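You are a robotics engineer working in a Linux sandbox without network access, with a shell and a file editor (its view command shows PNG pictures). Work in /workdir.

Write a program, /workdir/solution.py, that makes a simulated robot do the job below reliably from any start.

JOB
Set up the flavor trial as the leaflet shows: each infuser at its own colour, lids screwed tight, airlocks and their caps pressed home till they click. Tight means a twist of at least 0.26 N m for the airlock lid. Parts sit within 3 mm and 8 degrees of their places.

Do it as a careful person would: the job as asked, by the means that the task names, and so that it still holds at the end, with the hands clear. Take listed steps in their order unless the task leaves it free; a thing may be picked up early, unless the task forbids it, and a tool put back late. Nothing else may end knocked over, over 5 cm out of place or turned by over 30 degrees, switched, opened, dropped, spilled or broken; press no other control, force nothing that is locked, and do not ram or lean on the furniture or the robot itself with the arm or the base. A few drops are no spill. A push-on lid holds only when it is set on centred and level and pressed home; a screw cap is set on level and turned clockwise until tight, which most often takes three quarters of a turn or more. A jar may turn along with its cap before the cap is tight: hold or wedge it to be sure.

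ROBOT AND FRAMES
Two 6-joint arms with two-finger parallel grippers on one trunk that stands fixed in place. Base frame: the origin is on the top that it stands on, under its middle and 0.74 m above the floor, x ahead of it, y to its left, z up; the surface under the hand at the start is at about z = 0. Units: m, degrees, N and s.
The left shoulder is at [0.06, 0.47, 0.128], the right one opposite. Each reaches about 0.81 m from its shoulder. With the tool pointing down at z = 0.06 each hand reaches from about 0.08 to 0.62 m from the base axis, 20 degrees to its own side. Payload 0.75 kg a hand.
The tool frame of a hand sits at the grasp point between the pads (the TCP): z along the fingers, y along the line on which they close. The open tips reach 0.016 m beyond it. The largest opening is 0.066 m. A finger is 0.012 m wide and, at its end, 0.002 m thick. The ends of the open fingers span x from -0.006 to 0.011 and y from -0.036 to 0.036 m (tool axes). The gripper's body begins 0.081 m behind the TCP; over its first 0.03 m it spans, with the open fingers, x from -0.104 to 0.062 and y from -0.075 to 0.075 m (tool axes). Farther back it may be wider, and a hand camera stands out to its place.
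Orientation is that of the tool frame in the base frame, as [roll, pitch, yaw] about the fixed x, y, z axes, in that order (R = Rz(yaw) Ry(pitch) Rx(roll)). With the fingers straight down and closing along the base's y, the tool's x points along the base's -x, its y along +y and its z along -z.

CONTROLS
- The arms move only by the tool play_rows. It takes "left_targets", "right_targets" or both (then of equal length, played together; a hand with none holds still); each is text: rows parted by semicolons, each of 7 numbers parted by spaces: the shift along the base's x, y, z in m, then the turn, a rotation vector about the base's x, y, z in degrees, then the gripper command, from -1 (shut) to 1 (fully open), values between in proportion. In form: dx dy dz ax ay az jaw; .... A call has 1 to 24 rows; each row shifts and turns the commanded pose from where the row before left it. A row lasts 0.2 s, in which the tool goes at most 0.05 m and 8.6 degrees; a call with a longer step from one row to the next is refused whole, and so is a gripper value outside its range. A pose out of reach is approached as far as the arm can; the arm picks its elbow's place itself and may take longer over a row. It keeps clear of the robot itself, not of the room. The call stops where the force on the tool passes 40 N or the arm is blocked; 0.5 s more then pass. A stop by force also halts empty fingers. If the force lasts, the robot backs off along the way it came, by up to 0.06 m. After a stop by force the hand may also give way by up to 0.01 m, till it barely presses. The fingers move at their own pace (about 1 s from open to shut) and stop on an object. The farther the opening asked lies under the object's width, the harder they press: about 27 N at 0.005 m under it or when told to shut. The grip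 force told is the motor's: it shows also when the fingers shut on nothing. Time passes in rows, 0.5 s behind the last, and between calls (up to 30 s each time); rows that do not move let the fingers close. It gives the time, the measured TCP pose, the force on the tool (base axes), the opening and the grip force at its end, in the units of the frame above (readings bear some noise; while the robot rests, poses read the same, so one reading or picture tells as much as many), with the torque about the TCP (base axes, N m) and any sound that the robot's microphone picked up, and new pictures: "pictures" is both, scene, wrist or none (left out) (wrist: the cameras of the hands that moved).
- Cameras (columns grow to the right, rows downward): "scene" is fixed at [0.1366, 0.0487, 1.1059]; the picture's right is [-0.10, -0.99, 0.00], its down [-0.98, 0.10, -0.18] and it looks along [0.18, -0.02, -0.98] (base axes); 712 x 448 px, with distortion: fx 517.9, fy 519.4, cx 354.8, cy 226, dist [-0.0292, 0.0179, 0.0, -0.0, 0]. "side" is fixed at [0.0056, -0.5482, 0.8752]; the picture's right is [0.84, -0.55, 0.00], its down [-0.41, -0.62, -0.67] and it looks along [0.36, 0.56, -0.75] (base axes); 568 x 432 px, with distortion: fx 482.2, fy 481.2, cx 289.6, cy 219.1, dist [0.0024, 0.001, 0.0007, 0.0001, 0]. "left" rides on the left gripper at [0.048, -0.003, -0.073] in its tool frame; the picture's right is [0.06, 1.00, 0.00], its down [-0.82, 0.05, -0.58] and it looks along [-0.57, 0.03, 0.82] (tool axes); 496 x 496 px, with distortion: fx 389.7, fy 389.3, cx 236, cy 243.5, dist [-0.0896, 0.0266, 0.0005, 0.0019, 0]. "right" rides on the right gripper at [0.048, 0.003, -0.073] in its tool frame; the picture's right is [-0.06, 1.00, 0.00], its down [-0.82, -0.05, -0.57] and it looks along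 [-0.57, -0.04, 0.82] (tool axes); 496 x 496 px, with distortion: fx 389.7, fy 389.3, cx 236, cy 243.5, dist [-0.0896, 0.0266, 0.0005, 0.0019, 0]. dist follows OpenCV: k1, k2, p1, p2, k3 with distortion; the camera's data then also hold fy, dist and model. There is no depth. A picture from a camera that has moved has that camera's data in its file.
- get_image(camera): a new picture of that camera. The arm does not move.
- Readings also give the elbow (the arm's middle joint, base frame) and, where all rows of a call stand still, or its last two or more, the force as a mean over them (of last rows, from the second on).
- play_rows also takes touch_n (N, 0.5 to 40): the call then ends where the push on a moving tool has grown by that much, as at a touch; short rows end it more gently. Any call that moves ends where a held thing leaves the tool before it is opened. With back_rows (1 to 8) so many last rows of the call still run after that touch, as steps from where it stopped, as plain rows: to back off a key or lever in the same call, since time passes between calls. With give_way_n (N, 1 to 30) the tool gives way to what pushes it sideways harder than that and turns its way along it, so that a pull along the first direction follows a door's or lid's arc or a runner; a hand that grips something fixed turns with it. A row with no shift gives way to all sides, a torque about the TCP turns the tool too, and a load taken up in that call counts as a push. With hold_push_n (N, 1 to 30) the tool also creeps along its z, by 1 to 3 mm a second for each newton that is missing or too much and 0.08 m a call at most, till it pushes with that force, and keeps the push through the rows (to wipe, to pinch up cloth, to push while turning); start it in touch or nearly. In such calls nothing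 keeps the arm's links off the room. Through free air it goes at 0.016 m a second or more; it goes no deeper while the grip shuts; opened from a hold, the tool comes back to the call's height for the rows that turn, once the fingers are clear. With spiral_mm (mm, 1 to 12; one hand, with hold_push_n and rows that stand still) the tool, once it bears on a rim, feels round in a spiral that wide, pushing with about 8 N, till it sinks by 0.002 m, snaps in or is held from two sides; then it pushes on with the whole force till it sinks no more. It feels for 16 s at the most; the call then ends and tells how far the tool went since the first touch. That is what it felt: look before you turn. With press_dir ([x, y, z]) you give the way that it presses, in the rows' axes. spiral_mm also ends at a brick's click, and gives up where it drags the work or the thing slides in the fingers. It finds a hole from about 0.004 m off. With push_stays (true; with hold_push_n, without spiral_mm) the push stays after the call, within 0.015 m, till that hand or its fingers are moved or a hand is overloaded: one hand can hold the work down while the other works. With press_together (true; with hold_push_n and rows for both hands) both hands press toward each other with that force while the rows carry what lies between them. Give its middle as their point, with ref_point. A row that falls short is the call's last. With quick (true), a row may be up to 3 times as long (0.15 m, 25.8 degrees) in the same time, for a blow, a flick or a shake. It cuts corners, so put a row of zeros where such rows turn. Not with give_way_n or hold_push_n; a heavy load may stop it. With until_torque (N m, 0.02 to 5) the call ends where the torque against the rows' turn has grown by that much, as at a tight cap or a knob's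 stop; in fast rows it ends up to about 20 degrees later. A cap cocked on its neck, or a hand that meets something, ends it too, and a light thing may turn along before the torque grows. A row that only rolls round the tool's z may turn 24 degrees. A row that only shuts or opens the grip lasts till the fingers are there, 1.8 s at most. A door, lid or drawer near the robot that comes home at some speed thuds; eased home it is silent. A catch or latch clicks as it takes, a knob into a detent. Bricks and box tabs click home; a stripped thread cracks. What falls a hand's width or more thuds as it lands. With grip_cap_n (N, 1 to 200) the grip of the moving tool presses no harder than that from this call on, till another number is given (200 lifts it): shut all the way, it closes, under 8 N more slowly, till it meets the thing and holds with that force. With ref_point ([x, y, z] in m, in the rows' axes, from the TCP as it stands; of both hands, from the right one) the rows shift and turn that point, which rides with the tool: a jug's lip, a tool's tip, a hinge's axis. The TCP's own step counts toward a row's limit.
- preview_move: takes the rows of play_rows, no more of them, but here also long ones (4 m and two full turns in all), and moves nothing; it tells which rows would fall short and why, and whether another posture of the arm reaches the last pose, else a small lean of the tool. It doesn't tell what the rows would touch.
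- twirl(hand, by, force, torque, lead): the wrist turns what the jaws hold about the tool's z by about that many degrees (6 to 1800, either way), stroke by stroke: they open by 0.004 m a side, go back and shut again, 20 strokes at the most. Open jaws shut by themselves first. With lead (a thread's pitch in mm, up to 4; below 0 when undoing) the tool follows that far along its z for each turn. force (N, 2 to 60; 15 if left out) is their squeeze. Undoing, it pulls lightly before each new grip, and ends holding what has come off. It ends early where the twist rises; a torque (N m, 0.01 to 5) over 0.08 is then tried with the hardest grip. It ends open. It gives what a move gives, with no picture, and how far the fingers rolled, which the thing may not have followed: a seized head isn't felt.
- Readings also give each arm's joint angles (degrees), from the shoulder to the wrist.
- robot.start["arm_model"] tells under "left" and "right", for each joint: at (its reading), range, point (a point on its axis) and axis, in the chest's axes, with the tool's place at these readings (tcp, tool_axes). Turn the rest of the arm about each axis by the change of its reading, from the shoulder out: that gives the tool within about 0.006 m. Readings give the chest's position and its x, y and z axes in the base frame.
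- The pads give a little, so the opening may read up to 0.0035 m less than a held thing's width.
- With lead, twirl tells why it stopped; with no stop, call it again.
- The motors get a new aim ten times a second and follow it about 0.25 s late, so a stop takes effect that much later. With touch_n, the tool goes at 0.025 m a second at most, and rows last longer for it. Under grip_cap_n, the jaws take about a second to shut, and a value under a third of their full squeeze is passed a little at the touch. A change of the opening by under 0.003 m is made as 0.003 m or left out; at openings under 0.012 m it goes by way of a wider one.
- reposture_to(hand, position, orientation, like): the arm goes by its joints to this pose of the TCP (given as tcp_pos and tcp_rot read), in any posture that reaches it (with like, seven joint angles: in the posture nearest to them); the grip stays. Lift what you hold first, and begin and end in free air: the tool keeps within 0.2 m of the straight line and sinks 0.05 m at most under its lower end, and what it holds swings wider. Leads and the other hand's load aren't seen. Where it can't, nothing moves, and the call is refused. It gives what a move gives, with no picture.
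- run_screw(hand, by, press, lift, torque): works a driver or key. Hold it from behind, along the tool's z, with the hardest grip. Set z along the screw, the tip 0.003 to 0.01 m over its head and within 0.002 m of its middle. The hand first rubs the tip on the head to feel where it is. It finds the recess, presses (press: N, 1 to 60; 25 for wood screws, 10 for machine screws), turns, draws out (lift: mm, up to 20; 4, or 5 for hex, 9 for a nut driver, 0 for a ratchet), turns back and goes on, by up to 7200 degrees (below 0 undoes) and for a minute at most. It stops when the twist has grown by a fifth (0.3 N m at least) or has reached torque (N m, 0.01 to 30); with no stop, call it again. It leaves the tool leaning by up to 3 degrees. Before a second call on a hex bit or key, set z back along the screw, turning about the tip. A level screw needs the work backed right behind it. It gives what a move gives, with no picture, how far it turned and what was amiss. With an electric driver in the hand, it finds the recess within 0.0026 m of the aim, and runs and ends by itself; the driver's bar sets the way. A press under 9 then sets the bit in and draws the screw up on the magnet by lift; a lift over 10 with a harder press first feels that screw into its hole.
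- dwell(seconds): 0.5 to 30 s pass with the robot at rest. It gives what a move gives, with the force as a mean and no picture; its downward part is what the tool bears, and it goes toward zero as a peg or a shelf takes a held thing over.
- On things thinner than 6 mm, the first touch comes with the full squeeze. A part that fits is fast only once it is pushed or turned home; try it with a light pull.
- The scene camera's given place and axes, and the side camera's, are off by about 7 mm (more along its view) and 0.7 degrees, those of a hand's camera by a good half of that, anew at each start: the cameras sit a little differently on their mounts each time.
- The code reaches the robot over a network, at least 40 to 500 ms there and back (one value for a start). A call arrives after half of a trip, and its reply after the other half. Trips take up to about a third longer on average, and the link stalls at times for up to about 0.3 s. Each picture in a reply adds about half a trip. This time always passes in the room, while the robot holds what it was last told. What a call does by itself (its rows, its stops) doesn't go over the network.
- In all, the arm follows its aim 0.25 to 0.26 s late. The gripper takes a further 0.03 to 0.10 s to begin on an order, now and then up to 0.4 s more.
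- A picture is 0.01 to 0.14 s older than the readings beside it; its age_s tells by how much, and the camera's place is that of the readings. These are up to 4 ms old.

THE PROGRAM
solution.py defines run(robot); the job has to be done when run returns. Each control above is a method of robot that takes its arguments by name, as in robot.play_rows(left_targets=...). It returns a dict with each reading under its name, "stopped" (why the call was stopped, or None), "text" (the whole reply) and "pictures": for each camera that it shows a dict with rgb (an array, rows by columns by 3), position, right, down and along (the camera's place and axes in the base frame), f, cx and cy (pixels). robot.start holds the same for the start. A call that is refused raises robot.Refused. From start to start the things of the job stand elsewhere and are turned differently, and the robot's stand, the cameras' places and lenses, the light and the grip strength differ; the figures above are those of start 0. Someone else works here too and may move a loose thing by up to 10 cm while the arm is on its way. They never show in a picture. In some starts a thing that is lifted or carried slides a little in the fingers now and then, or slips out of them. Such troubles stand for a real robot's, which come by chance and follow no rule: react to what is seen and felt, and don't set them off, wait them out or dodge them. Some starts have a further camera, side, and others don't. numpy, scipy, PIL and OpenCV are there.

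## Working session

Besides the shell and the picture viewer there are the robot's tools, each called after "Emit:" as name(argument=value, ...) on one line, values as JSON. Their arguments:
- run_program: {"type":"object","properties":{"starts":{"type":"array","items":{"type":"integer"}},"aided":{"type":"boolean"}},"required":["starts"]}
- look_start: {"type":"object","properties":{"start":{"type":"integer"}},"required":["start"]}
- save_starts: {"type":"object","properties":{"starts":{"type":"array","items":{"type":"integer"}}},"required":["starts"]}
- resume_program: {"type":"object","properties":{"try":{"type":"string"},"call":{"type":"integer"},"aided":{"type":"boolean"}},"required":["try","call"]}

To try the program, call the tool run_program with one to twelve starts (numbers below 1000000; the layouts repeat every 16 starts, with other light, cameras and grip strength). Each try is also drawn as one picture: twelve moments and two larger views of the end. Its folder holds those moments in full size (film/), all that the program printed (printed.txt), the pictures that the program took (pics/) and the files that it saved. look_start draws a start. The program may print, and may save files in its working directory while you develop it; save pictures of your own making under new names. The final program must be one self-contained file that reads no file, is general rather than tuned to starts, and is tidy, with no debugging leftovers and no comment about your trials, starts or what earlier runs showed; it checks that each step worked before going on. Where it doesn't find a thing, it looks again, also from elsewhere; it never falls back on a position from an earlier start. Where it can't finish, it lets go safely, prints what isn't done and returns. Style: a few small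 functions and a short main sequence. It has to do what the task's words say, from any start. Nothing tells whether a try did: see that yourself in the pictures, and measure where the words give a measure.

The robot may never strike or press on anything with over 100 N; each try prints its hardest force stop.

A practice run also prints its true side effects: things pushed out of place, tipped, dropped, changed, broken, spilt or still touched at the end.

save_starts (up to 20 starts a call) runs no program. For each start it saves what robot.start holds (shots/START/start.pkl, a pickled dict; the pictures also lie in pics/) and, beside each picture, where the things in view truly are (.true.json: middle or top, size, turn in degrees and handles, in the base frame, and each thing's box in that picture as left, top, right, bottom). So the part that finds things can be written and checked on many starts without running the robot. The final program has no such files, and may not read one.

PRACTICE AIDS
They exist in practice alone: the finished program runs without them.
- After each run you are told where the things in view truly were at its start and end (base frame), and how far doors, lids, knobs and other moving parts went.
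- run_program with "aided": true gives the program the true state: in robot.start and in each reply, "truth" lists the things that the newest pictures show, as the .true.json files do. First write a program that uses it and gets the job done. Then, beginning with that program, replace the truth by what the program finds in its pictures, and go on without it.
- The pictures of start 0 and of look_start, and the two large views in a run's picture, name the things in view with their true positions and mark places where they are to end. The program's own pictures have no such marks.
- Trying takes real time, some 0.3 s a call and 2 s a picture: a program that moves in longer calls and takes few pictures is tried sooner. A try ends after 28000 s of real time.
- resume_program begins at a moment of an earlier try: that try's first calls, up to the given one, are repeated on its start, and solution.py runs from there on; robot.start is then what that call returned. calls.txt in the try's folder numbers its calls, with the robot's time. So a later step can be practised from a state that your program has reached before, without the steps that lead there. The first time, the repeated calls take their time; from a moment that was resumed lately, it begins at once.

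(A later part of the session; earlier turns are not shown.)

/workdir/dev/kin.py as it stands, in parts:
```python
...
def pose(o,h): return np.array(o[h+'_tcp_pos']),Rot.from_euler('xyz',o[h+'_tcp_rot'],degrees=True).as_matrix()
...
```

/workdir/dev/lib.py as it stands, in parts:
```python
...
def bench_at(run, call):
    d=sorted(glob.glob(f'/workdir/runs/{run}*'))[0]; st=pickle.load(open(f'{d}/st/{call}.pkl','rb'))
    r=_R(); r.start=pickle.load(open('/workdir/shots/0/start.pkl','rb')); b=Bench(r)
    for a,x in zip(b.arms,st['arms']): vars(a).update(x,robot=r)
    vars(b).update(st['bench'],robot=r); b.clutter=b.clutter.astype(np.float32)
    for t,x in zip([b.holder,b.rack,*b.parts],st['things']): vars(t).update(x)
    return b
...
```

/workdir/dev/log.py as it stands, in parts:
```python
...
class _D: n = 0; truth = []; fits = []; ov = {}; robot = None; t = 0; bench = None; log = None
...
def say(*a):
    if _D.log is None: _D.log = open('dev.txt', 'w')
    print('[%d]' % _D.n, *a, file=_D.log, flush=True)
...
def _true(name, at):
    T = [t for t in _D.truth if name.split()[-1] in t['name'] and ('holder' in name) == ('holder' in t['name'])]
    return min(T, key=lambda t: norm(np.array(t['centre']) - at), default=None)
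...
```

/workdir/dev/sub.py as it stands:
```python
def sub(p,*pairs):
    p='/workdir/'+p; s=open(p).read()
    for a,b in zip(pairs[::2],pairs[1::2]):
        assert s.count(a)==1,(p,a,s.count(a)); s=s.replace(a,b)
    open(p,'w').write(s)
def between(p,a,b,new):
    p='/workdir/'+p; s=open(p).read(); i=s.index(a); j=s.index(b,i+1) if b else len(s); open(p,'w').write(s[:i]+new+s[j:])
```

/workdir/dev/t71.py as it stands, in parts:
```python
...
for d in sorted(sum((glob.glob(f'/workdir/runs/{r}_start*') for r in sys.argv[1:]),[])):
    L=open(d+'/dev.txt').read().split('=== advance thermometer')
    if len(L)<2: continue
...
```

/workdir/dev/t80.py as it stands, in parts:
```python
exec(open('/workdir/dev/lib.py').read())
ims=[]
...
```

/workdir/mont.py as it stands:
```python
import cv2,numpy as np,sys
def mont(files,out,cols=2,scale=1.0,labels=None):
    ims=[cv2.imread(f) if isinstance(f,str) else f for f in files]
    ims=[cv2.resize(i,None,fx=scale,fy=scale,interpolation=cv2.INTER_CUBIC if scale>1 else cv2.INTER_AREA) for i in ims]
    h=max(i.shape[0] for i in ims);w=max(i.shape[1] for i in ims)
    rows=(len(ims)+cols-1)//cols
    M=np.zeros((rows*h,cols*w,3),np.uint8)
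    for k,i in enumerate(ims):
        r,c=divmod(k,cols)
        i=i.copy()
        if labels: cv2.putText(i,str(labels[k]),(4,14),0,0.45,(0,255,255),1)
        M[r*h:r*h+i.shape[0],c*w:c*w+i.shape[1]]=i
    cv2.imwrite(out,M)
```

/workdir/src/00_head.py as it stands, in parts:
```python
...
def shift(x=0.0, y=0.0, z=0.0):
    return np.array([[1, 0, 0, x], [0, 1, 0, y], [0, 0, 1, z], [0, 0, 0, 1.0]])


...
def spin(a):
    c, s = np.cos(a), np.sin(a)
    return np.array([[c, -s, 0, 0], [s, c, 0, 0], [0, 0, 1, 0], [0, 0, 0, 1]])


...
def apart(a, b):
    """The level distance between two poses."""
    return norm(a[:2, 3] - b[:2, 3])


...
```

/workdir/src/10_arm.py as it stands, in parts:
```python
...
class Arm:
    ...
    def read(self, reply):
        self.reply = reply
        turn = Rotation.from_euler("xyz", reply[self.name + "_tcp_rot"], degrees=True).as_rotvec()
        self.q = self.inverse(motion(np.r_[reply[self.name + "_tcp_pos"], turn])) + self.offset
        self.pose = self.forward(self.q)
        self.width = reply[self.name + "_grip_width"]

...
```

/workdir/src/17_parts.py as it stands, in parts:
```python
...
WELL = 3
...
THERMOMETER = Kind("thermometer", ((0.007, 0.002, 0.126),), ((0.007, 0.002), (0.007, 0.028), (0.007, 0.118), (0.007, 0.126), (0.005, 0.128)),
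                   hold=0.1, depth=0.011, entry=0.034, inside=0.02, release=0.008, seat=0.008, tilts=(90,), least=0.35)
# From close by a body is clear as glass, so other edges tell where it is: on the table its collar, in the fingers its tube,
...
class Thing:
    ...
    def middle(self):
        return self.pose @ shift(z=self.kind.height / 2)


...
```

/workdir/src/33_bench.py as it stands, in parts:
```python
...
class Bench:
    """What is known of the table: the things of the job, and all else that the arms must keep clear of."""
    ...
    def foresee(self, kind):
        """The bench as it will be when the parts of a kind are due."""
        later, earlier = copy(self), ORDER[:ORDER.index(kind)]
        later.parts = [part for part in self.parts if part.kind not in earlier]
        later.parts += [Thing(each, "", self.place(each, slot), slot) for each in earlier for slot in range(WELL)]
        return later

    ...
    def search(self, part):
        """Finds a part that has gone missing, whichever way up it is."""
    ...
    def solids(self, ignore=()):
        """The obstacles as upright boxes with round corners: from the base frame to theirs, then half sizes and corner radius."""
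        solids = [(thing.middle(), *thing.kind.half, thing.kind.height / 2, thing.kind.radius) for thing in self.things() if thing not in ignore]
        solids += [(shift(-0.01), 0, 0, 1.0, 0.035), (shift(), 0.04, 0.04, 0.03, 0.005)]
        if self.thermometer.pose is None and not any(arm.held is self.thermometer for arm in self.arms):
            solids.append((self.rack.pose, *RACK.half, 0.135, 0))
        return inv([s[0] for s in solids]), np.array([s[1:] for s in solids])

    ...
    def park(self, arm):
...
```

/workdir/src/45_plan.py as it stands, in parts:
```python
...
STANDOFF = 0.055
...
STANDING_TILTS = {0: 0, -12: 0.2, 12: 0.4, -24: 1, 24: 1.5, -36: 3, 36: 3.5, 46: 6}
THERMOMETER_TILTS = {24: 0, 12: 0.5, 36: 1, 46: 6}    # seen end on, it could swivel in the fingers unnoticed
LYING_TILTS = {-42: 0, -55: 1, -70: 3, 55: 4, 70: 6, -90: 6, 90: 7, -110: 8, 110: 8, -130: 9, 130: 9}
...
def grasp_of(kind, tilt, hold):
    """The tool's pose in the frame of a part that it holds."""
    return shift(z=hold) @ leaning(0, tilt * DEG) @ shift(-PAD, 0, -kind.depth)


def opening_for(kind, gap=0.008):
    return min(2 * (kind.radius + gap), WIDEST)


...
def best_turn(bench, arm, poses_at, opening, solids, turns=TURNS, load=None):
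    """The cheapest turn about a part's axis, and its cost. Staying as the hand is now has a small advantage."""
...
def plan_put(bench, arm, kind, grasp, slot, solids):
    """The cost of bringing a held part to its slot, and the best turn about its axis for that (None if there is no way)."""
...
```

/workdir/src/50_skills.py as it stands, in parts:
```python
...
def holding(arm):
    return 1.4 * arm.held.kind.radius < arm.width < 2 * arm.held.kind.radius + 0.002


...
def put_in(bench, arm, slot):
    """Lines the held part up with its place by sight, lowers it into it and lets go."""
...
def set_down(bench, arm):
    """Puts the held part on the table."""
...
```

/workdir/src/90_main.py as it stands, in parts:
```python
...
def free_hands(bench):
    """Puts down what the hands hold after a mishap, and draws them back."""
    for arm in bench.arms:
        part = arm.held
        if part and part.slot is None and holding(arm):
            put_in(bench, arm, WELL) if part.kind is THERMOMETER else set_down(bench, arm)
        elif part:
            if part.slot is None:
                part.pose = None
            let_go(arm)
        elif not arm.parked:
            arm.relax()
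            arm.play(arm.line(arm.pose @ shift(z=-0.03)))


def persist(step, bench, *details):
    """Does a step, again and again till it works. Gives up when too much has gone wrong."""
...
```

View /workdir/v/a.png

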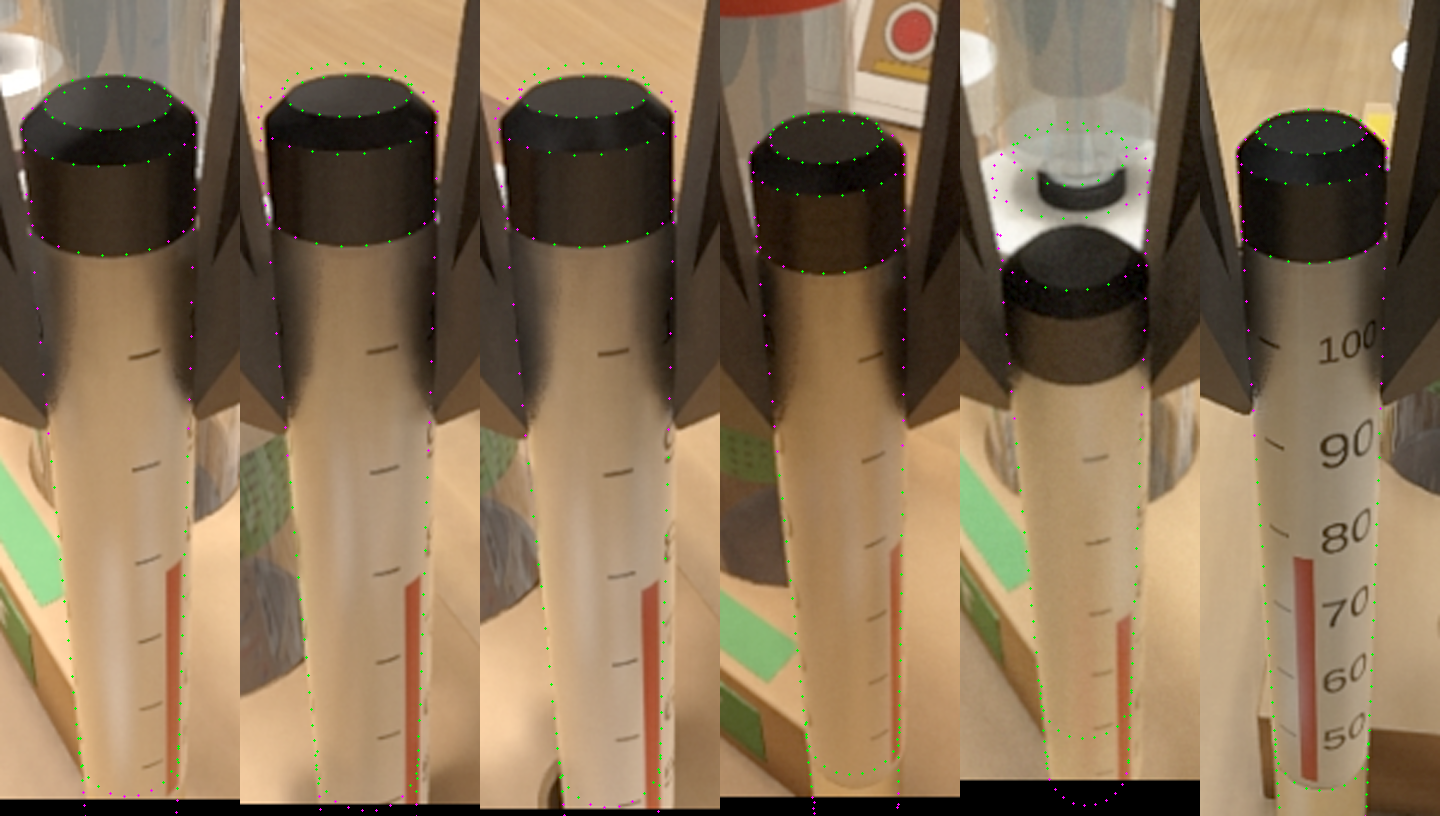

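```bash
cd /workdir && cat > dev/t79.py <<'EOF'
exec(open('/workdir/dev/lib.py').read())
done=set()
for d in sorted(glob.glob('/workdir/runs/05[67]_start*'))[::-1]:
    m=re.search(r'\[(\d+)\] === advance thermometer',open(d+'/dev.txt').read()); L=int(d[-3:])%16
    if not m or L in done: continue
    done.add(L); b=bench_at(d.split('/')[-1],int(m[1])); p=b.thermometer; out=[]
    for a in b.arms: a.bumps=[]
    for hold in (.1,.09,.08):
        K=replace(THERMOMETER,hold=hold); out.append('| %.0f'%(hold*1000))
        for tilt in (0,8,16,24,30):
            g=grasp_of(K,tilt,hold); best=99
            for arm in b.arms[::-1]:
                c,t=best_turn(b,arm,lambda t:[p.pose@spin(t)@g@shift(z=-z) for z in (0,STANDOFF/2,STANDOFF)],opening_for(K),b.solids([p]))
                if c<best-1: best=min(best,c+plan_put(b,arm,K,g,WELL,b.solids([p]))[0])
                if best<4: break
            out.append('%4.1f'%best)
    print(d[-3:],'%2d'%L,*out,flush=True)
EOF
timeout 570 python3 dev/t79.py
```

```text
238 14 | 100 99.0  4.0  2.8  1.7  1.7 | 90 99.0  4.6  2.4  1.7  1.7 | 80 99.0  8.6  2.1  1.7  1.7
234 10 | 100 99.0 99.0  6.1  1.6  1.6 | 90 99.0 99.0  4.0  1.6  1.6 | 80 99.0 99.0  3.4  1.6  1.6
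230  6 | 100 99.0  3.9  1.6  1.7  1.7 | 90 99.0  3.3  1.7  1.7  1.7 | 80 99.0  6.4  2.2  1.7  1.7
228  4 | 100 99.0 17.3  4.9  1.8  1.7 | 90 99.0  9.6  4.2  1.7  1.7 | 80 99.0 10.1  3.0  1.7  1.7
227  3 | 100 99.0 99.0 99.0  3.0  1.6 | 90 99.0 99.0 99.0  2.6  1.6 | 80 99.0 99.0 99.0  2.4  1.6
224  0 | 100 99.0  4.8  1.6  1.6  1.6 | 90 99.0  3.7  1.6  1.6  1.6 | 80 99.0  6.6  1.6  1.6  1.6
221 13 | 100  3.9  1.6  1.7  1.7  1.7 | 90  5.5  1.6  1.7  1.7  1.7 | 80 11.2  3.9  1.7  1.7  1.7
220 12 | 100  4.1  2.0  2.5  1.9  1.8 | 90  6.3  2.5  2.5  1.8  1.7 | 80 13.7  6.8  2.7  1.7  1.8
219 11 | 100  1.6  1.6  1.6  1.6  1.6 | 90  3.3  1.6  1.6  1.6  1.6 | 80 15.0  5.9  1.6  1.6  1.7
217  9 | 100  1.6  1.7  1.7  1.7  1.7 | 90  3.5  1.7  1.7  1.7  1.7 | 80 12.3  4.8  1.7  1.7  1.8
216  8 | 100 99.0  2.5  1.6  1.6  1.6 | 90 99.0  2.1  1.6  1.6  1.6 | 80 39.7  6.3  1.6  1.6  1.6
215  7 | 100  3.9  1.6  1.6  1.6  1.6 | 90  4.9  1.6  1.6  1.6  1.6 | 80 17.3  5.4  1.6  1.6  1.6
213  5 | 100 13.3  1.7  2.4  1.7  1.7 | 90  9.9  1.6  2.1  1.7  1.7 | 80 15.5  5.0  1.8  1.7  1.7
210  2 | 100  3.9  1.6  1.6  1.6  1.6 | 90  4.7  1.6  1.6  1.6  1.6 | 80 10.4  4.1  1.6  1.6  1.7
209  1 | 100  1.3  1.7  1.7  1.7  1.7 | 90  3.6  1.7  1.7  1.7  1.7 | 80 13.6  6.2  1.7  1.7  1.7
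207 15 | 100  2.0  1.6  1.6  1.6  1.6 | 90  3.8  1.6  1.6  1.6  1.6 | 80 12.5  6.2  1.6  1.6  1.7
```

```bash
cd /workdir && python3 - <<'EOF'
exec(open('/workdir/dev/sub.py').read())
sub('src/17_parts.py','hold=0.1, depth=0.011, entry=0.034, inside=0.02, release=0.008, seat=0.008, tilts=(90,), least=0.35)','hold=0.08, depth=0.011, entry=0.034, inside=0.02, release=0.008, seat=0.008, tilts=(0, 90), least=0.35)')
sub('src/45_plan.py','THERMOMETER_TILTS = {24: 0, 12: 0.5, 36: 1, 46: 6}    # seen end on, it could swivel in the fingers unnoticed',
 'THERMOMETER_TILTS = {16: 0, 8: 0.5, 24: 1, 30: 6}    # these show both ends of its scale, and so how it has swivelled')
sub('src/90_main.py','''        if part and part.slot is None and holding(arm):
            put_in(bench, arm, WELL) if part.kind is THERMOMETER else set_down(bench, arm)
''','''        if part and part.slot is None and holding(arm):
            part.stops += 1
            put_in(bench, arm, WELL) if part.kind is THERMOMETER and part.stops < 3 else set_down(bench, arm)
''')
EOF
grep -n "stops" src/*.py | cut -c1-170
cat > dev/x9.py <<'EOF'
# ---- rehearsal: thermometer only, three times, the last two with a wrong aim
_sp = see_place; _D.off = np.zeros(2)
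def see_place(bench, view, kind, slot):
    p = _sp(bench, view, kind, slot); o, _D.off = _D.off, np.zeros(2)
    return p if p is None else shift(*o) @ p
def _run(robot):
    bench = Bench(robot); persist(prepare, bench); t = bench.thermometer
    persist(locate, bench, t)
    ghosts = [p for p in bench.foresee(THERMOMETER).parts if p.slot is not None]
    for p in ghosts: p.done = True
    bench.parts = [p for p in bench.parts if p is t or apart(p.middle(), t.pose) > .0] + ghosts
    rng = np.random.default_rng(int(robot.start['pictures']['scene']['rgb'].sum()))
    for k in range(3):
        a = rng.uniform(0, 6.28); _D.off = np.array([np.cos(a), np.sin(a)]) * [0, .0045, .006][k]; say('ROUND', k, _D.off * 1000)
        t.done, t.slot, t.stops = False, None, 0
        for arm in bench.arms: arm.bumps = []
        try:
            while not t.done: persist(advance, bench, THERMOMETER)
        except Mishap as m: print('gave up', m); break
        T = _true('thermometer', t.pose[:3, 3]); say('RESULT', T and (T['centre'], T['tilt']))
    for arm in bench.arms: bench.park(arm)
EOF
./build.sh dev/log.py dev/x9.py
```

```text
src/10_arm.py:105:    def play(self, path, band=FRICTION_BAND, **stops):
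src/10_arm.py:116:            self.read(self.robot.play_rows(**{self.name + "_targets": ";".join(rows[k:k + 24])}, **stops))
src/17_parts.py:106:    stops: int = 0           # how often it has been put down on the way
src/45_plan.py:88:            if not direct and part.stops < 8 and not (standing and kind is THERMOMETER):
src/45_plan.py:89:                moves.append(Move(cost - 0.7 * awkward + DETOUR + part.stops, part, slot, arm, take, opening))
src/50_skills.py:213:    part.pose, part.stops = rest, part.stops + 1
src/90_main.py:47:            part.stops += 1
src/90_main.py:48:            put_in(bench, arm, WELL) if part.kind is THERMOMETER and part.stops < 3 else set_down(bench, arm)
1659 solution.py
```

```bash
cd /workdir && python3 - <<'EOF'
exec(open('/workdir/dev/sub.py').read())
sub('src/90_main.py','''            part.stops += 1
            put_in(bench, arm, WELL) if part.kind is THERMOMETER and part.stops < 3 else set_down(bench, arm)
''','''            if part.kind is THERMOMETER and part.stops < 2:
                part.stops += 1
                put_in(bench, arm, WELL)
            else:
                set_down(bench, arm)
''','''    """Puts down what the hands hold after a mishap, and draws them back."""''','''    """Puts down what the hands hold after a mishap, and draws them back. The thermometer hardly stands, so its hole is tried first."""''')
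sub('src/17_parts.py','# how often it has been put down on the way','# how often its way to the holder has been broken off')
EOF
./build.sh dev/log.py dev/x9.py
```

```text
1662 solution.py
```

Emit:
run_program(starts=[216,215,224,227,234,212,214,201], aided=true)

```text
start 216: the program ran to its end; ended at 393 s after 251 calls; force stops 0; side effects: none; picture: runs/058_start216/film.png
truly, at the start (base frame, m): jar holder middle [0.32, 0.016, 0.017], turned -91.0 degrees; trial jar middle [0.36, 0.405, 0.048], turned -80.0 degrees; ginger infuser middle [0.504, 0.378, 0.024], turned -116.0 degrees; airlock bell middle [0.115, -0.104, 0.019], turned 174.0 degrees; trial jar middle [0.596, 0.239, 0.048], turned -110.0 degrees; berry infuser middle [0.269, 0.269, 0.024], turned 80.0 degrees; airlock bell middle [0.465, -0.159, 0.019], turned 108.0 degrees; trial jar middle [0.113, 0.28, 0.048], turned -108.0 degrees; mint infuser middle [0.391, 0.295, 0.024], turned 65.0 degrees; airlock bell middle [0.518, 0.095, 0.019], turned 99.0 degrees; stick thermometer middle [0.45, -0.062, 0.067], turned -77.0 degrees; airlock lid middle [0.201, -0.196, 0.011], turned -3.0 degrees; airlock body middle [0.511, 0.162, 0.018], turned 24.0 degrees; airlock cap middle [0.1, 0.064, 0.006], turned 164.0 degrees; airlock lid middle [0.286, -0.258, 0.011], turned -90.0 degrees; airlock body middle [0.48, 0.221, 0.018], turned 66.0 degrees
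truly, at the end (base frame, m): jar holder middle [0.318, 0.015, 0.017], turned -92.0 degrees; trial jar middle [0.36, 0.405, 0.048], turned -80.0 degrees; ginger infuser middle [0.504, 0.378, 0.024], turned -116.0 degrees; airlock bell middle [0.115, -0.104, 0.019], turned 174.0 degrees; trial jar middle [0.596, 0.239, 0.048], turned -110.0 degrees; berry infuser middle [0.269, 0.269, 0.024], turned 80.0 degrees; airlock bell middle [0.465, -0.159, 0.019], turned 108.0 degrees; trial jar middle [0.113, 0.28, 0.048], turned -108.0 degrees; mint infuser middle [0.391, 0.295, 0.024], turned 65.0 degrees; airlock bell middle [0.518, 0.095, 0.019], turned 99.0 degrees; stick thermometer middle [0.318, -0.124, 0.072], turned -54.0 degrees; airlock lid middle [0.201, -0.196, 0.011], turned -3.0 degrees; airlock body middle [0.511, 0.162, 0.018], turned 24.0 degrees; airlock cap middle [0.1, 0.064, 0.006], turned 164.0 degrees; airlock lid middle [0.286, -0.258, 0.011], turned -90.0 degrees; airlock body middle [0.48, 0.221, 0.018], turned 66.0 degrees

start 215: the program ran to its end; ended at 547 s after 376 calls; force stops 0; side effects: none; picture: runs/058_start215/film.png
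truly, at the start (base frame, m): jar holder middle [0.335, 0.007, 0.017], turned -90.0 degrees; trial jar middle [0.076, 0.213, 0.048], turned -156.0 degrees; ginger infuser middle [0.483, 0.378, 0.024], turned 29.0 degrees; airlock bell middle [0.465, -0.34, 0.019], turned -33.0 degrees; trial jar middle [0.227, 0.419, 0.048], turned 15.0 degrees; berry infuser middle [0.138, 0.306, 0.024], turned -101.0 degrees; airlock bell middle [0.412, -0.284, 0.019], turned -67.0 degrees; trial jar middle [0.48, 0.156, 0.048], turned -66.0 degrees; mint infuser middle [0.268, 0.33, 0.024], turned 93.0 degrees; airlock bell middle [0.154, -0.116, 0.019], turned -102.0 degrees; stick thermometer middle [0.473, -0.107, 0.067], turned -89.0 degrees; airlock lid middle [0.204, -0.222, 0.011], turned -111.0 degrees; airlock body middle [0.418, -0.029, 0.026], turned 25.0 degrees; airlock cap middle [0.238, 0.262, 0.006], turned 163.0 degrees; airlock lid middle [0.34, -0.24, 0.011], turned 48.0 degrees; airlock body middle [0.368, 0.278, 0.018], turned -144.0 degrees
truly, at the end (base frame, m): jar holder middle [0.334, 0.007, 0.017], turned -90.0 degrees; trial jar middle [0.076, 0.213, 0.048], turned -156.0 degrees; ginger infuser middle [0.483, 0.378, 0.024], turned 29.0 degrees; airlock bell middle [0.465, -0.34, 0.019], turned -33.0 degrees; trial jar middle [0.227, 0.419, 0.048], turned 15.0 degrees; berry infuser middle [0.138, 0.306, 0.024], turned -101.0 degrees; airlock bell middle [0.412, -0.284, 0.019], turned -67.0 degrees; trial jar middle [0.48, 0.156, 0.048], turned -66.0 degrees; mint infuser middle [0.268, 0.33, 0.024], turned 93.0 degrees; airlock bell middle [0.154, -0.116, 0.019], turned -102.0 degrees; stick thermometer middle [0.337, -0.133, 0.072], turned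 -175.0 degrees; airlock lid middle [0.204, -0.222, 0.011], turned -111.0 degrees; airlock body middle [0.417, -0.029, 0.026], turned 25.0 degrees; airlock cap middle [0.238, 0.262, 0.006], turned 163.0 degrees; airlock lid middle [0.34, -0.24, 0.011], turned 48.0 degrees; airlock body middle [0.368, 0.278, 0.018], turned -144.0 degrees
Trying again: the thermometer did not stay in its place
Trying again: the hand has met something

start 224: the program ran to its end; ended at 376 s after 310 calls; force stops 0; side effects: none; picture: runs/058_start224/film.png
truly, at the start (base frame, m): jar holder middle [0.33, 0.04, 0.017], turned -90.0 degrees; trial jar middle [0.13, 0.026, 0.048], turned -160.0 degrees; ginger infuser middle [0.456, 0.291, 0.024], turned 6.0 degrees; airlock bell middle [0.479, -0.149, 0.019], turned 89.0 degrees; trial jar middle [0.384, 0.421, 0.048], turned -169.0 degrees; berry infuser middle [0.279, 0.444, 0.024], turned 23.0 degrees; airlock bell middle [0.524, -0.013, 0.019], turned 76.0 degrees; trial jar middle [0.489, 0.406, 0.048], turned -41.0 degrees; mint infuser middle [0.343, 0.323, 0.024], turned -74.0 degrees; airlock bell middle [0.093, -0.085, 0.019], turned 157.0 degrees; stick thermometer middle [0.455, -0.05, 0.067], turned -90.0 degrees; airlock lid middle [0.233, -0.248, 0.011], turned 132.0 degrees; airlock body middle [0.407, 0.162, 0.018], turned -156.0 degrees; airlock cap middle [0.235, 0.197, 0.006], turned 169.0 degrees; airlock lid middle [0.337, -0.193, 0.011], turned -29.0 degrees; airlock body middle [0.484, 0.2, 0.018], turned 142.0 degrees
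truly, at the end (base frame, m): jar holder middle [0.328, 0.04, 0.017], turned -91.0 degrees; trial jar middle [0.13, 0.026, 0.048], turned -160.0 degrees; ginger infuser middle [0.456, 0.291, 0.024], turned 6.0 degrees; airlock bell middle [0.479, -0.149, 0.019], turned 89.0 degrees; trial jar middle [0.384, 0.421, 0.048], turned -169.0 degrees; berry infuser middle [0.279, 0.444, 0.024], turned 23.0 degrees; airlock bell middle [0.524, -0.013, 0.019], turned 76.0 degrees; trial jar middle [0.489, 0.406, 0.048], turned -41.0 degrees; mint infuser middle [0.343, 0.323, 0.024], turned -74.0 degrees; airlock bell middle [0.093, -0.085, 0.019], turned 157.0 degrees; stick thermometer middle [0.33, -0.099, 0.072], turned -79.0 degrees; airlock lid middle [0.233, -0.248, 0.011], turned 132.0 degrees; airlock body middle [0.407, 0.162, 0.018], turned -156.0 degrees; airlock cap middle [0.235, 0.197, 0.006], turned 169.0 degrees; airlock lid middle [0.337, -0.193, 0.011], turned -29.0 degrees; airlock body middle [0.484, 0.2, 0.018], turned 142.0 degrees

start 227: the program ran to its end; ended at 308 s after 213 calls; force stops 0; side effects: none; picture: runs/058_start227/film.png
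truly, at the start (base frame, m): jar holder middle [0.277, 0.012, 0.017], turned 89.0 degrees; trial jar middle [0.188, 0.253, 0.048], turned -95.0 degrees; ginger infuser middle [0.391, 0.359, 0.024], turned -97.0 degrees; airlock bell middle [0.202, -0.12, 0.019], turned -112.0 degrees; trial jar middle [0.567, 0.199, 0.048], turned 136.0 degrees; berry infuser middle [0.201, 0.359, 0.024], turned 80.0 degrees; airlock bell middle [0.384, -0.335, 0.019], turned -156.0 degrees; trial jar middle [0.386, 0.192, 0.048], turned 57.0 degrees; mint infuser middle [0.292, 0.265, 0.024], turned -116.0 degrees; airlock bell middle [0.503, -0.072, 0.019], turned -129.0 degrees; stick thermometer middle [0.388, -0.082, 0.067], turned -101.0 degrees; airlock lid middle [0.178, -0.302, 0.011], turned 70.0 degrees; airlock body middle [0.476, 0.243, 0.018], turned -176.0 degrees; airlock cap middle [0.124, 0.043, 0.006], turned -60.0 degrees; airlock lid middle [0.285, -0.235, 0.011], turned -41.0 degrees; airlock body middle [0.137, 0.146, 0.018], turned 102.0 degrees
truly, at the end (base frame, m): jar holder middle [0.275, 0.012, 0.017], turned 89.0 degrees; trial jar middle [0.188, 0.253, 0.048], turned -95.0 degrees; ginger infuser middle [0.391, 0.359, 0.024], turned -97.0 degrees; airlock bell middle [0.202, -0.12, 0.019], turned -112.0 degrees; trial jar middle [0.567, 0.199, 0.048], turned 136.0 degrees; berry infuser middle [0.201, 0.359, 0.024], turned 80.0 degrees; airlock bell middle [0.384, -0.335, 0.019], turned -156.0 degrees; trial jar middle [0.386, 0.192, 0.048], turned 57.0 degrees; mint infuser middle [0.292, 0.265, 0.024], turned -116.0 degrees; airlock bell middle [0.503, -0.072, 0.019], turned -129.0 degrees; stick thermometer middle [0.273, 0.151, 0.072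], turned -94.0 degrees; airlock lid middle [0.178, -0.302, 0.011], turned 70.0 degrees; airlock body middle [0.476, 0.243, 0.018], turned -176.0 degrees; airlock cap middle [0.124, 0.043, 0.006], turned -60.0 degrees; airlock lid middle [0.285, -0.235, 0.011], turned -41.0 degrees; airlock body middle [0.137, 0.146, 0.018], turned 102.0 degrees

start 234: the program ran to its end; ended at 309 s after 201 calls; force stops 0; side effects: none; picture: runs/058_start234/film.png
truly, at the start (base frame, m): jar holder middle [0.359, 0.054, 0.017], turned -95.0 degrees; trial jar middle [0.138, 0.222, 0.048], turned -179.0 degrees; ginger infuser middle [0.496, 0.319, 0.024], turned -126.0 degrees; airlock bell middle [0.059, -0.136, 0.019], turned 97.0 degrees; trial jar middle [0.583, 0.243, 0.048], turned -53.0 degrees; berry infuser middle [0.242, 0.306, 0.024], turned -81.0 degrees; airlock bell middle [0.149, -0.295, 0.019], turned -78.0 degrees; trial jar middle [0.394, 0.337, 0.048], turned -30.0 degrees; mint infuser middle [0.343, 0.461, 0.024], turned -98.0 degrees; airlock bell middle [0.354, -0.302, 0.019], turned -5.0 degrees; stick thermometer middle [0.48, -0.018, 0.067], turned -89.0 degrees; airlock lid middle [0.252, -0.219, 0.011], turned 149.0 degrees; airlock body middle [0.521, -0.109, 0.018], turned 176.0 degrees; airlock cap middle [0.147, 0.072, 0.006], turned 10.0 degrees; airlock lid middle [0.344, -0.208, 0.011], turned -99.0 degrees; airlock body middle [0.432, -0.18, 0.018], turned 166.0 degrees
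truly, at the end (base frame, m): jar holder middle [0.359, 0.052, 0.017], turned -94.0 degrees; trial jar middle [0.138, 0.222, 0.048], turned -179.0 degrees; ginger infuser middle [0.496, 0.319, 0.024], turned -126.0 degrees; airlock bell middle [0.059, -0.136, 0.019], turned 97.0 degrees; trial jar middle [0.583, 0.243, 0.048], turned -53.0 degrees; berry infuser middle [0.242, 0.306, 0.024], turned -81.0 degrees; airlock bell middle [0.149, -0.295, 0.019], turned -78.0 degrees; trial jar middle [0.394, 0.337, 0.048], turned -30.0 degrees; mint infuser middle [0.343, 0.461, 0.024], turned -98.0 degrees; airlock bell middle [0.354, -0.302, 0.019], turned -5.0 degrees; stick thermometer middle [0.352, -0.086, 0.072], turned -92.0 degrees; airlock lid middle [0.252, -0.219, 0.011], turned 149.0 degrees; airlock body middle [0.521, -0.109, 0.018], turned 176.0 degrees; airlock cap middle [0.147, 0.072, 0.006], turned 10.0 degrees; airlock lid middle [0.344, -0.208, 0.011], turned -99.0 degrees; airlock body middle [0.432, -0.18, 0.018], turned 166.0 degrees

start 212: the program ran to its end; ended at 370 s after 229 calls; force stops 0; side effects: none; picture: runs/058_start212/film.png
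truly, at the start (base frame, m): jar holder middle [0.361, 0.053, 0.017], turned -85.0 degrees; trial jar middle [0.124, -0.035, 0.048], turned 73.0 degrees; ginger infuser middle [0.538, 0.287, 0.024], turned 89.0 degrees; airlock bell middle [0.209, -0.098, 0.019], turned -151.0 degrees; trial jar middle [0.299, 0.294, 0.048], turned 162.0 degrees; berry infuser middle [0.196, 0.317, 0.024], turned -60.0 degrees; airlock bell middle [0.125, -0.253, 0.019], turned -154.0 degrees; trial jar middle [0.127, 0.122, 0.048], turned 58.0 degrees; mint infuser middle [0.414, 0.287, 0.024], turned 7.0 degrees; airlock bell middle [0.172, -0.164, 0.019], turned 46.0 degrees; stick thermometer middle [0.455, -0.05, 0.067], turned -90.0 degrees; airlock lid middle [0.267, -0.17, 0.011], turned -94.0 degrees; airlock body middle [0.267, 0.414, 0.018], turned -79.0 degrees; airlock cap middle [0.219, 0.128, 0.006], turned 114.0 degrees; airlock lid middle [0.356, -0.209, 0.011], turned -103.0 degrees; airlock body middle [0.534, -0.072, 0.018], turned 155.0 degrees
truly, at the end (base frame, m): jar holder middle [0.359, 0.052, 0.017], turned -85.0 degrees; trial jar middle [0.124, -0.035, 0.048], turned 73.0 degrees; ginger infuser middle [0.538, 0.287, 0.024], turned 89.0 degrees; airlock bell middle [0.209, -0.098, 0.019], turned -151.0 degrees; trial jar middle [0.299, 0.294, 0.048], turned 162.0 degrees; berry infuser middle [0.196, 0.317, 0.024], turned -60.0 degrees; airlock bell middle [0.125, -0.253, 0.019], turned -154.0 degrees; trial jar middle [0.127, 0.122, 0.048], turned 58.0 degrees; mint infuser middle [0.414, 0.287, 0.024], turned 7.0 degrees; airlock bell middle [0.172, -0.164, 0.019], turned 46.0 degrees; stick thermometer middle [0.374, -0.086, 0.072], turned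 -99.0 degrees; airlock lid middle [0.267, -0.17, 0.011], turned -94.0 degrees; airlock body middle [0.267, 0.414, 0.018], turned -79.0 degrees; airlock cap middle [0.219, 0.128, 0.006], turned 114.0 degrees; airlock lid middle [0.356, -0.209, 0.011], turned -103.0 degrees; airlock body middle [0.534, -0.072, 0.018], turned 155.0 degrees

start 214: the program ran to its end; ended at 362 s after 254 calls; force stops 0; side effects: none; picture: runs/058_start214/film.png
truly, at the start (base frame, m): jar holder middle [0.37, 0.013, 0.017], turned -90.0 degrees; trial jar middle [0.126, 0.222, 0.048], turned 154.0 degrees; ginger infuser middle [0.495, 0.329, 0.024], turned 55.0 degrees; airlock bell middle [0.28, -0.12, 0.019], turned -124.0 degrees; trial jar middle [0.264, 0.468, 0.048], turned 89.0 degrees; berry infuser middle [0.234, 0.286, 0.024], turned -51.0 degrees; airlock bell middle [0.452, -0.275, 0.019], turned -162.0 degrees; trial jar middle [0.502, 0.214, 0.048], turned -93.0 degrees; mint infuser middle [0.392, 0.299, 0.024], turned -39.0 degrees; airlock bell middle [0.4, -0.247, 0.019], turned 143.0 degrees; stick thermometer middle [0.473, -0.073, 0.067], turned -97.0 degrees; airlock lid middle [0.171, -0.154, 0.011], turned -152.0 degrees; airlock body middle [0.315, 0.238, 0.018], turned -6.0 degrees; airlock cap middle [0.258, 0.155, 0.006], turned -83.0 degrees; airlock lid middle [0.276, -0.238, 0.011], turned -179.0 degrees; airlock body middle [0.49, -0.206, 0.018], turned -63.0 degrees
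truly, at the end (base frame, m): jar holder middle [0.369, 0.013, 0.017], turned -91.0 degrees; trial jar middle [0.126, 0.222, 0.048], turned 154.0 degrees; ginger infuser middle [0.495, 0.329, 0.024], turned 55.0 degrees; airlock bell middle [0.28, -0.12, 0.019], turned -124.0 degrees; trial jar middle [0.264, 0.468, 0.048], turned 89.0 degrees; berry infuser middle [0.234, 0.286, 0.024], turned -51.0 degrees; airlock bell middle [0.452, -0.275, 0.019], turned -162.0 degrees; trial jar middle [0.502, 0.214, 0.048], turned -93.0 degrees; mint infuser middle [0.392, 0.299, 0.024], turned -39.0 degrees; airlock bell middle [0.4, -0.247, 0.019], turned 143.0 degrees; stick thermometer middle [0.371, -0.127, 0.072], turned -95.0 degrees; airlock lid middle [0.171, -0.154, 0.011], turned -152.0 degrees; airlock body middle [0.315, 0.238, 0.018], turned -6.0 degrees; airlock cap middle [0.258, 0.155, 0.006], turned -83.0 degrees; airlock lid middle [0.276, -0.238, 0.011], turned -179.0 degrees; airlock body middle [0.49, -0.206, 0.018], turned -63.0 degrees

start 201: the program ran to its end; ended at 310 s after 198 calls; force stops 0; side effects: none; picture: runs/058_start201/film.png
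truly, at the start (base frame, m): jar holder middle [0.28, -0.01, 0.017], turned -90.0 degrees; trial jar middle [0.162, 0.219, 0.048], turned 166.0 degrees; ginger infuser middle [0.389, 0.414, 0.024], turned 64.0 degrees; airlock bell middle [0.481, -0.311, 0.019], turned 141.0 degrees; trial jar middle [0.063, 0.223, 0.048], turned 109.0 degrees; berry infuser middle [0.268, 0.331, 0.024], turned -98.0 degrees; airlock bell middle [0.337, -0.347, 0.019], turned 121.0 degrees; trial jar middle [0.431, 0.211, 0.048], turned 179.0 degrees; mint infuser middle [0.349, 0.229, 0.024], turned 45.0 degrees; airlock bell middle [0.359, -0.193, 0.019], turned -38.0 degrees; stick thermometer middle [0.373, -0.094, 0.067], turned -86.0 degrees; airlock lid middle [0.106, -0.272, 0.011], turned -106.0 degrees; airlock body middle [0.461, -0.225, 0.018], turned 63.0 degrees; airlock cap middle [0.128, 0.129, 0.006], turned 86.0 degrees; airlock lid middle [0.36, -0.275, 0.011], turned -111.0 degrees; airlock body middle [0.252, 0.201, 0.018], turned 166.0 degrees
truly, at the end (base frame, m): jar holder middle [0.279, -0.011, 0.017], turned -90.0 degrees; trial jar middle [0.162, 0.219, 0.048], turned 166.0 degrees; ginger infuser middle [0.389, 0.414, 0.024], turned 64.0 degrees; airlock bell middle [0.481, -0.311, 0.019], turned 141.0 degrees; trial jar middle [0.063, 0.223, 0.048], turned 109.0 degrees; berry infuser middle [0.268, 0.331, 0.024], turned -98.0 degrees; airlock bell middle [0.337, -0.347, 0.019], turned 121.0 degrees; trial jar middle [0.431, 0.211, 0.048], turned 179.0 degrees; mint infuser middle [0.349, 0.229, 0.024], turned 45.0 degrees; airlock bell middle [0.359, -0.193, 0.019], turned -38.0 degrees; stick thermometer middle [0.281, -0.15, 0.072], turned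 -144.0 degrees; airlock lid middle [0.106, -0.272, 0.011], turned -106.0 degrees; airlock body middle [0.461, -0.225, 0.018], turned 63.0 degrees; airlock cap middle [0.128, 0.129, 0.006], turned 86.0 degrees; airlock lid middle [0.36, -0.275, 0.011], turned -111.0 degrees; airlock body middle [0.252, 0.201, 0.018], turned 166.0 degrees
```

```bash
cd /workdir && ls && wc -l src/*.py && grep "ROUND\|RESULT\|MISHAP" runs/058_start*/dev.txt | cut -c1-200 | head -80
```

```text
__pycache__
build.sh
cl.sh
dev
dl.sh
ff.sh
jc.py
mo.py
mont.py
old
ov.py
pics
pm.py
runs
shots
solution.py
src
start0
v
  101 src/00_head.py
  194 src/10_arm.py
   42 src/15_shapes.py
  117 src/17_parts.py
  117 src/20_sight.py
  103 src/30_survey.py
  222 src/33_bench.py
   70 src/35_calib.py
  131 src/45_plan.py
  310 src/50_skills.py
   92 src/90_main.py
 1499 total
runs/058_start201/dev.txt:[63] ROUND 0 [0. 0.]
runs/058_start201/dev.txt:[100] RESULT ([0.284, -0.149, 0.072], 0)
runs/058_start201/dev.txt:[100] ROUND 1 [-1.5 -4.2]
runs/058_start201/dev.txt:[133] RESULT ([0.281, -0.15, 0.072], 0)
runs/058_start201/dev.txt:[133] ROUND 2 [ 3.2 -5.1]
runs/058_start201/dev.txt:[195] RESULT ([0.282, -0.149, 0.072], 0)
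runs/058_start212/dev.txt:[59] ROUND 0 [-0. -0.]
runs/058_start212/dev.txt:[95] RESULT ([0.376, -0.085, 0.072], 0)
runs/058_start212/dev.txt:[95] ROUND 1 [3.7 2.6]
runs/058_start212/dev.txt:[167] RESULT ([0.376, -0.086, 0.072], 0)
runs/058_start212/dev.txt:[167] ROUND 2 [ 4.3 -4.1]
runs/058_start212/dev.txt:[226] RESULT ([0.374, -0.086, 0.072], 0)
runs/058_start214/dev.txt:[59] ROUND 0 [0. 0.]
runs/058_start214/dev.txt:[94] RESULT ([0.373, -0.126, 0.072], 0)
runs/058_start214/dev.txt:[94] ROUND 1 [-1.8  4.1]
runs/058_start214/dev.txt:[136] RESULT ([0.371, -0.127, 0.072], 0)
runs/058_start214/dev.txt:[136] ROUND 2 [ 5.9 -1.3]
runs/058_start214/dev.txt:[251] RESULT ([0.371, -0.127, 0.072], 0)
runs/058_start215/dev.txt:[58] ROUND 0 [0. 0.]
runs/058_start215/dev.txt:[91] RESULT ([0.339, -0.133, 0.072], 0)
runs/058_start215/dev.txt:[91] ROUND 1 [-1.6  4.2]
runs/058_start215/dev.txt:[166] RESULT ([0.338, -0.133, 0.072], 0)
runs/058_start215/dev.txt:[166] ROUND 2 [-0.8 -5.9]
runs/058_start215/dev.txt:[291] !!! MISHAP the thermometer did not stay in its place
runs/058_start215/dev.txt:[319] !!! MISHAP the hand has met something
runs/058_start215/dev.txt:[373] RESULT ([0.337, -0.133, 0.072], 0)
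runs/058_start216/dev.txt:[60] ROUND 0 [-0. -0.]
runs/058_start216/dev.txt:[97] RESULT ([0.321, -0.123, 0.072], 0)
runs/058_start216/dev.txt:[97] ROUND 1 [-2.3  3.9]
runs/058_start216/dev.txt:[129] RESULT ([0.319, -0.124, 0.072], 0)
runs/058_start216/dev.txt:[129] ROUND 2 [3.6 4.8]
runs/058_start216/dev.txt:[248] RESULT ([0.318, -0.123, 0.072], 0)
runs/058_start224/dev.txt:[60] ROUND 0 [0. 0.]
runs/058_start224/dev.txt:[92] RESULT ([0.333, -0.099, 0.072], 0)
runs/058_start224/dev.txt:[92] ROUND 1 [-3.6 -2.7]
runs/058_start224/dev.txt:[122] RESULT ([0.331, -0.099, 0.072], 0)
runs/058_start224/dev.txt:[122] ROUND 2 [-1.6  5.8]
runs/058_start224/dev.txt:[307] RESULT ([0.33, -0.098, 0.072], 0)
runs/058_start227/dev.txt:[62] ROUND 0 [-0. -0.]
runs/058_start227/dev.txt:[97] RESULT ([0.275, 0.151, 0.072], 0)
runs/058_start227/dev.txt:[97] ROUND 1 [ 1.3 -4.3]
runs/058_start227/dev.txt:[126] RESULT ([0.275, 0.15, 0.072], 0)
runs/058_start227/dev.txt:[126] ROUND 2 [-1.5  5.8]
runs/058_start227/dev.txt:[210] RESULT ([0.273, 0.151, 0.072], 0)
runs/058_start234/dev.txt:[60] ROUND 0 [ 0. -0.]
runs/058_start234/dev.txt:[95] RESULT ([0.352, -0.085, 0.072], 0)
runs/058_start234/dev.txt:[95] ROUND 1 [-2. -4.]
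runs/058_start234/dev.txt:[136] RESULT ([0.352, -0.085, 0.072], 0)
runs/058_start234/dev.txt:[136] ROUND 2 [ 3.2 -5.1]
runs/058_start234/dev.txt:[198] RESULT ([0.352, -0.086, 0.072], 0)
```

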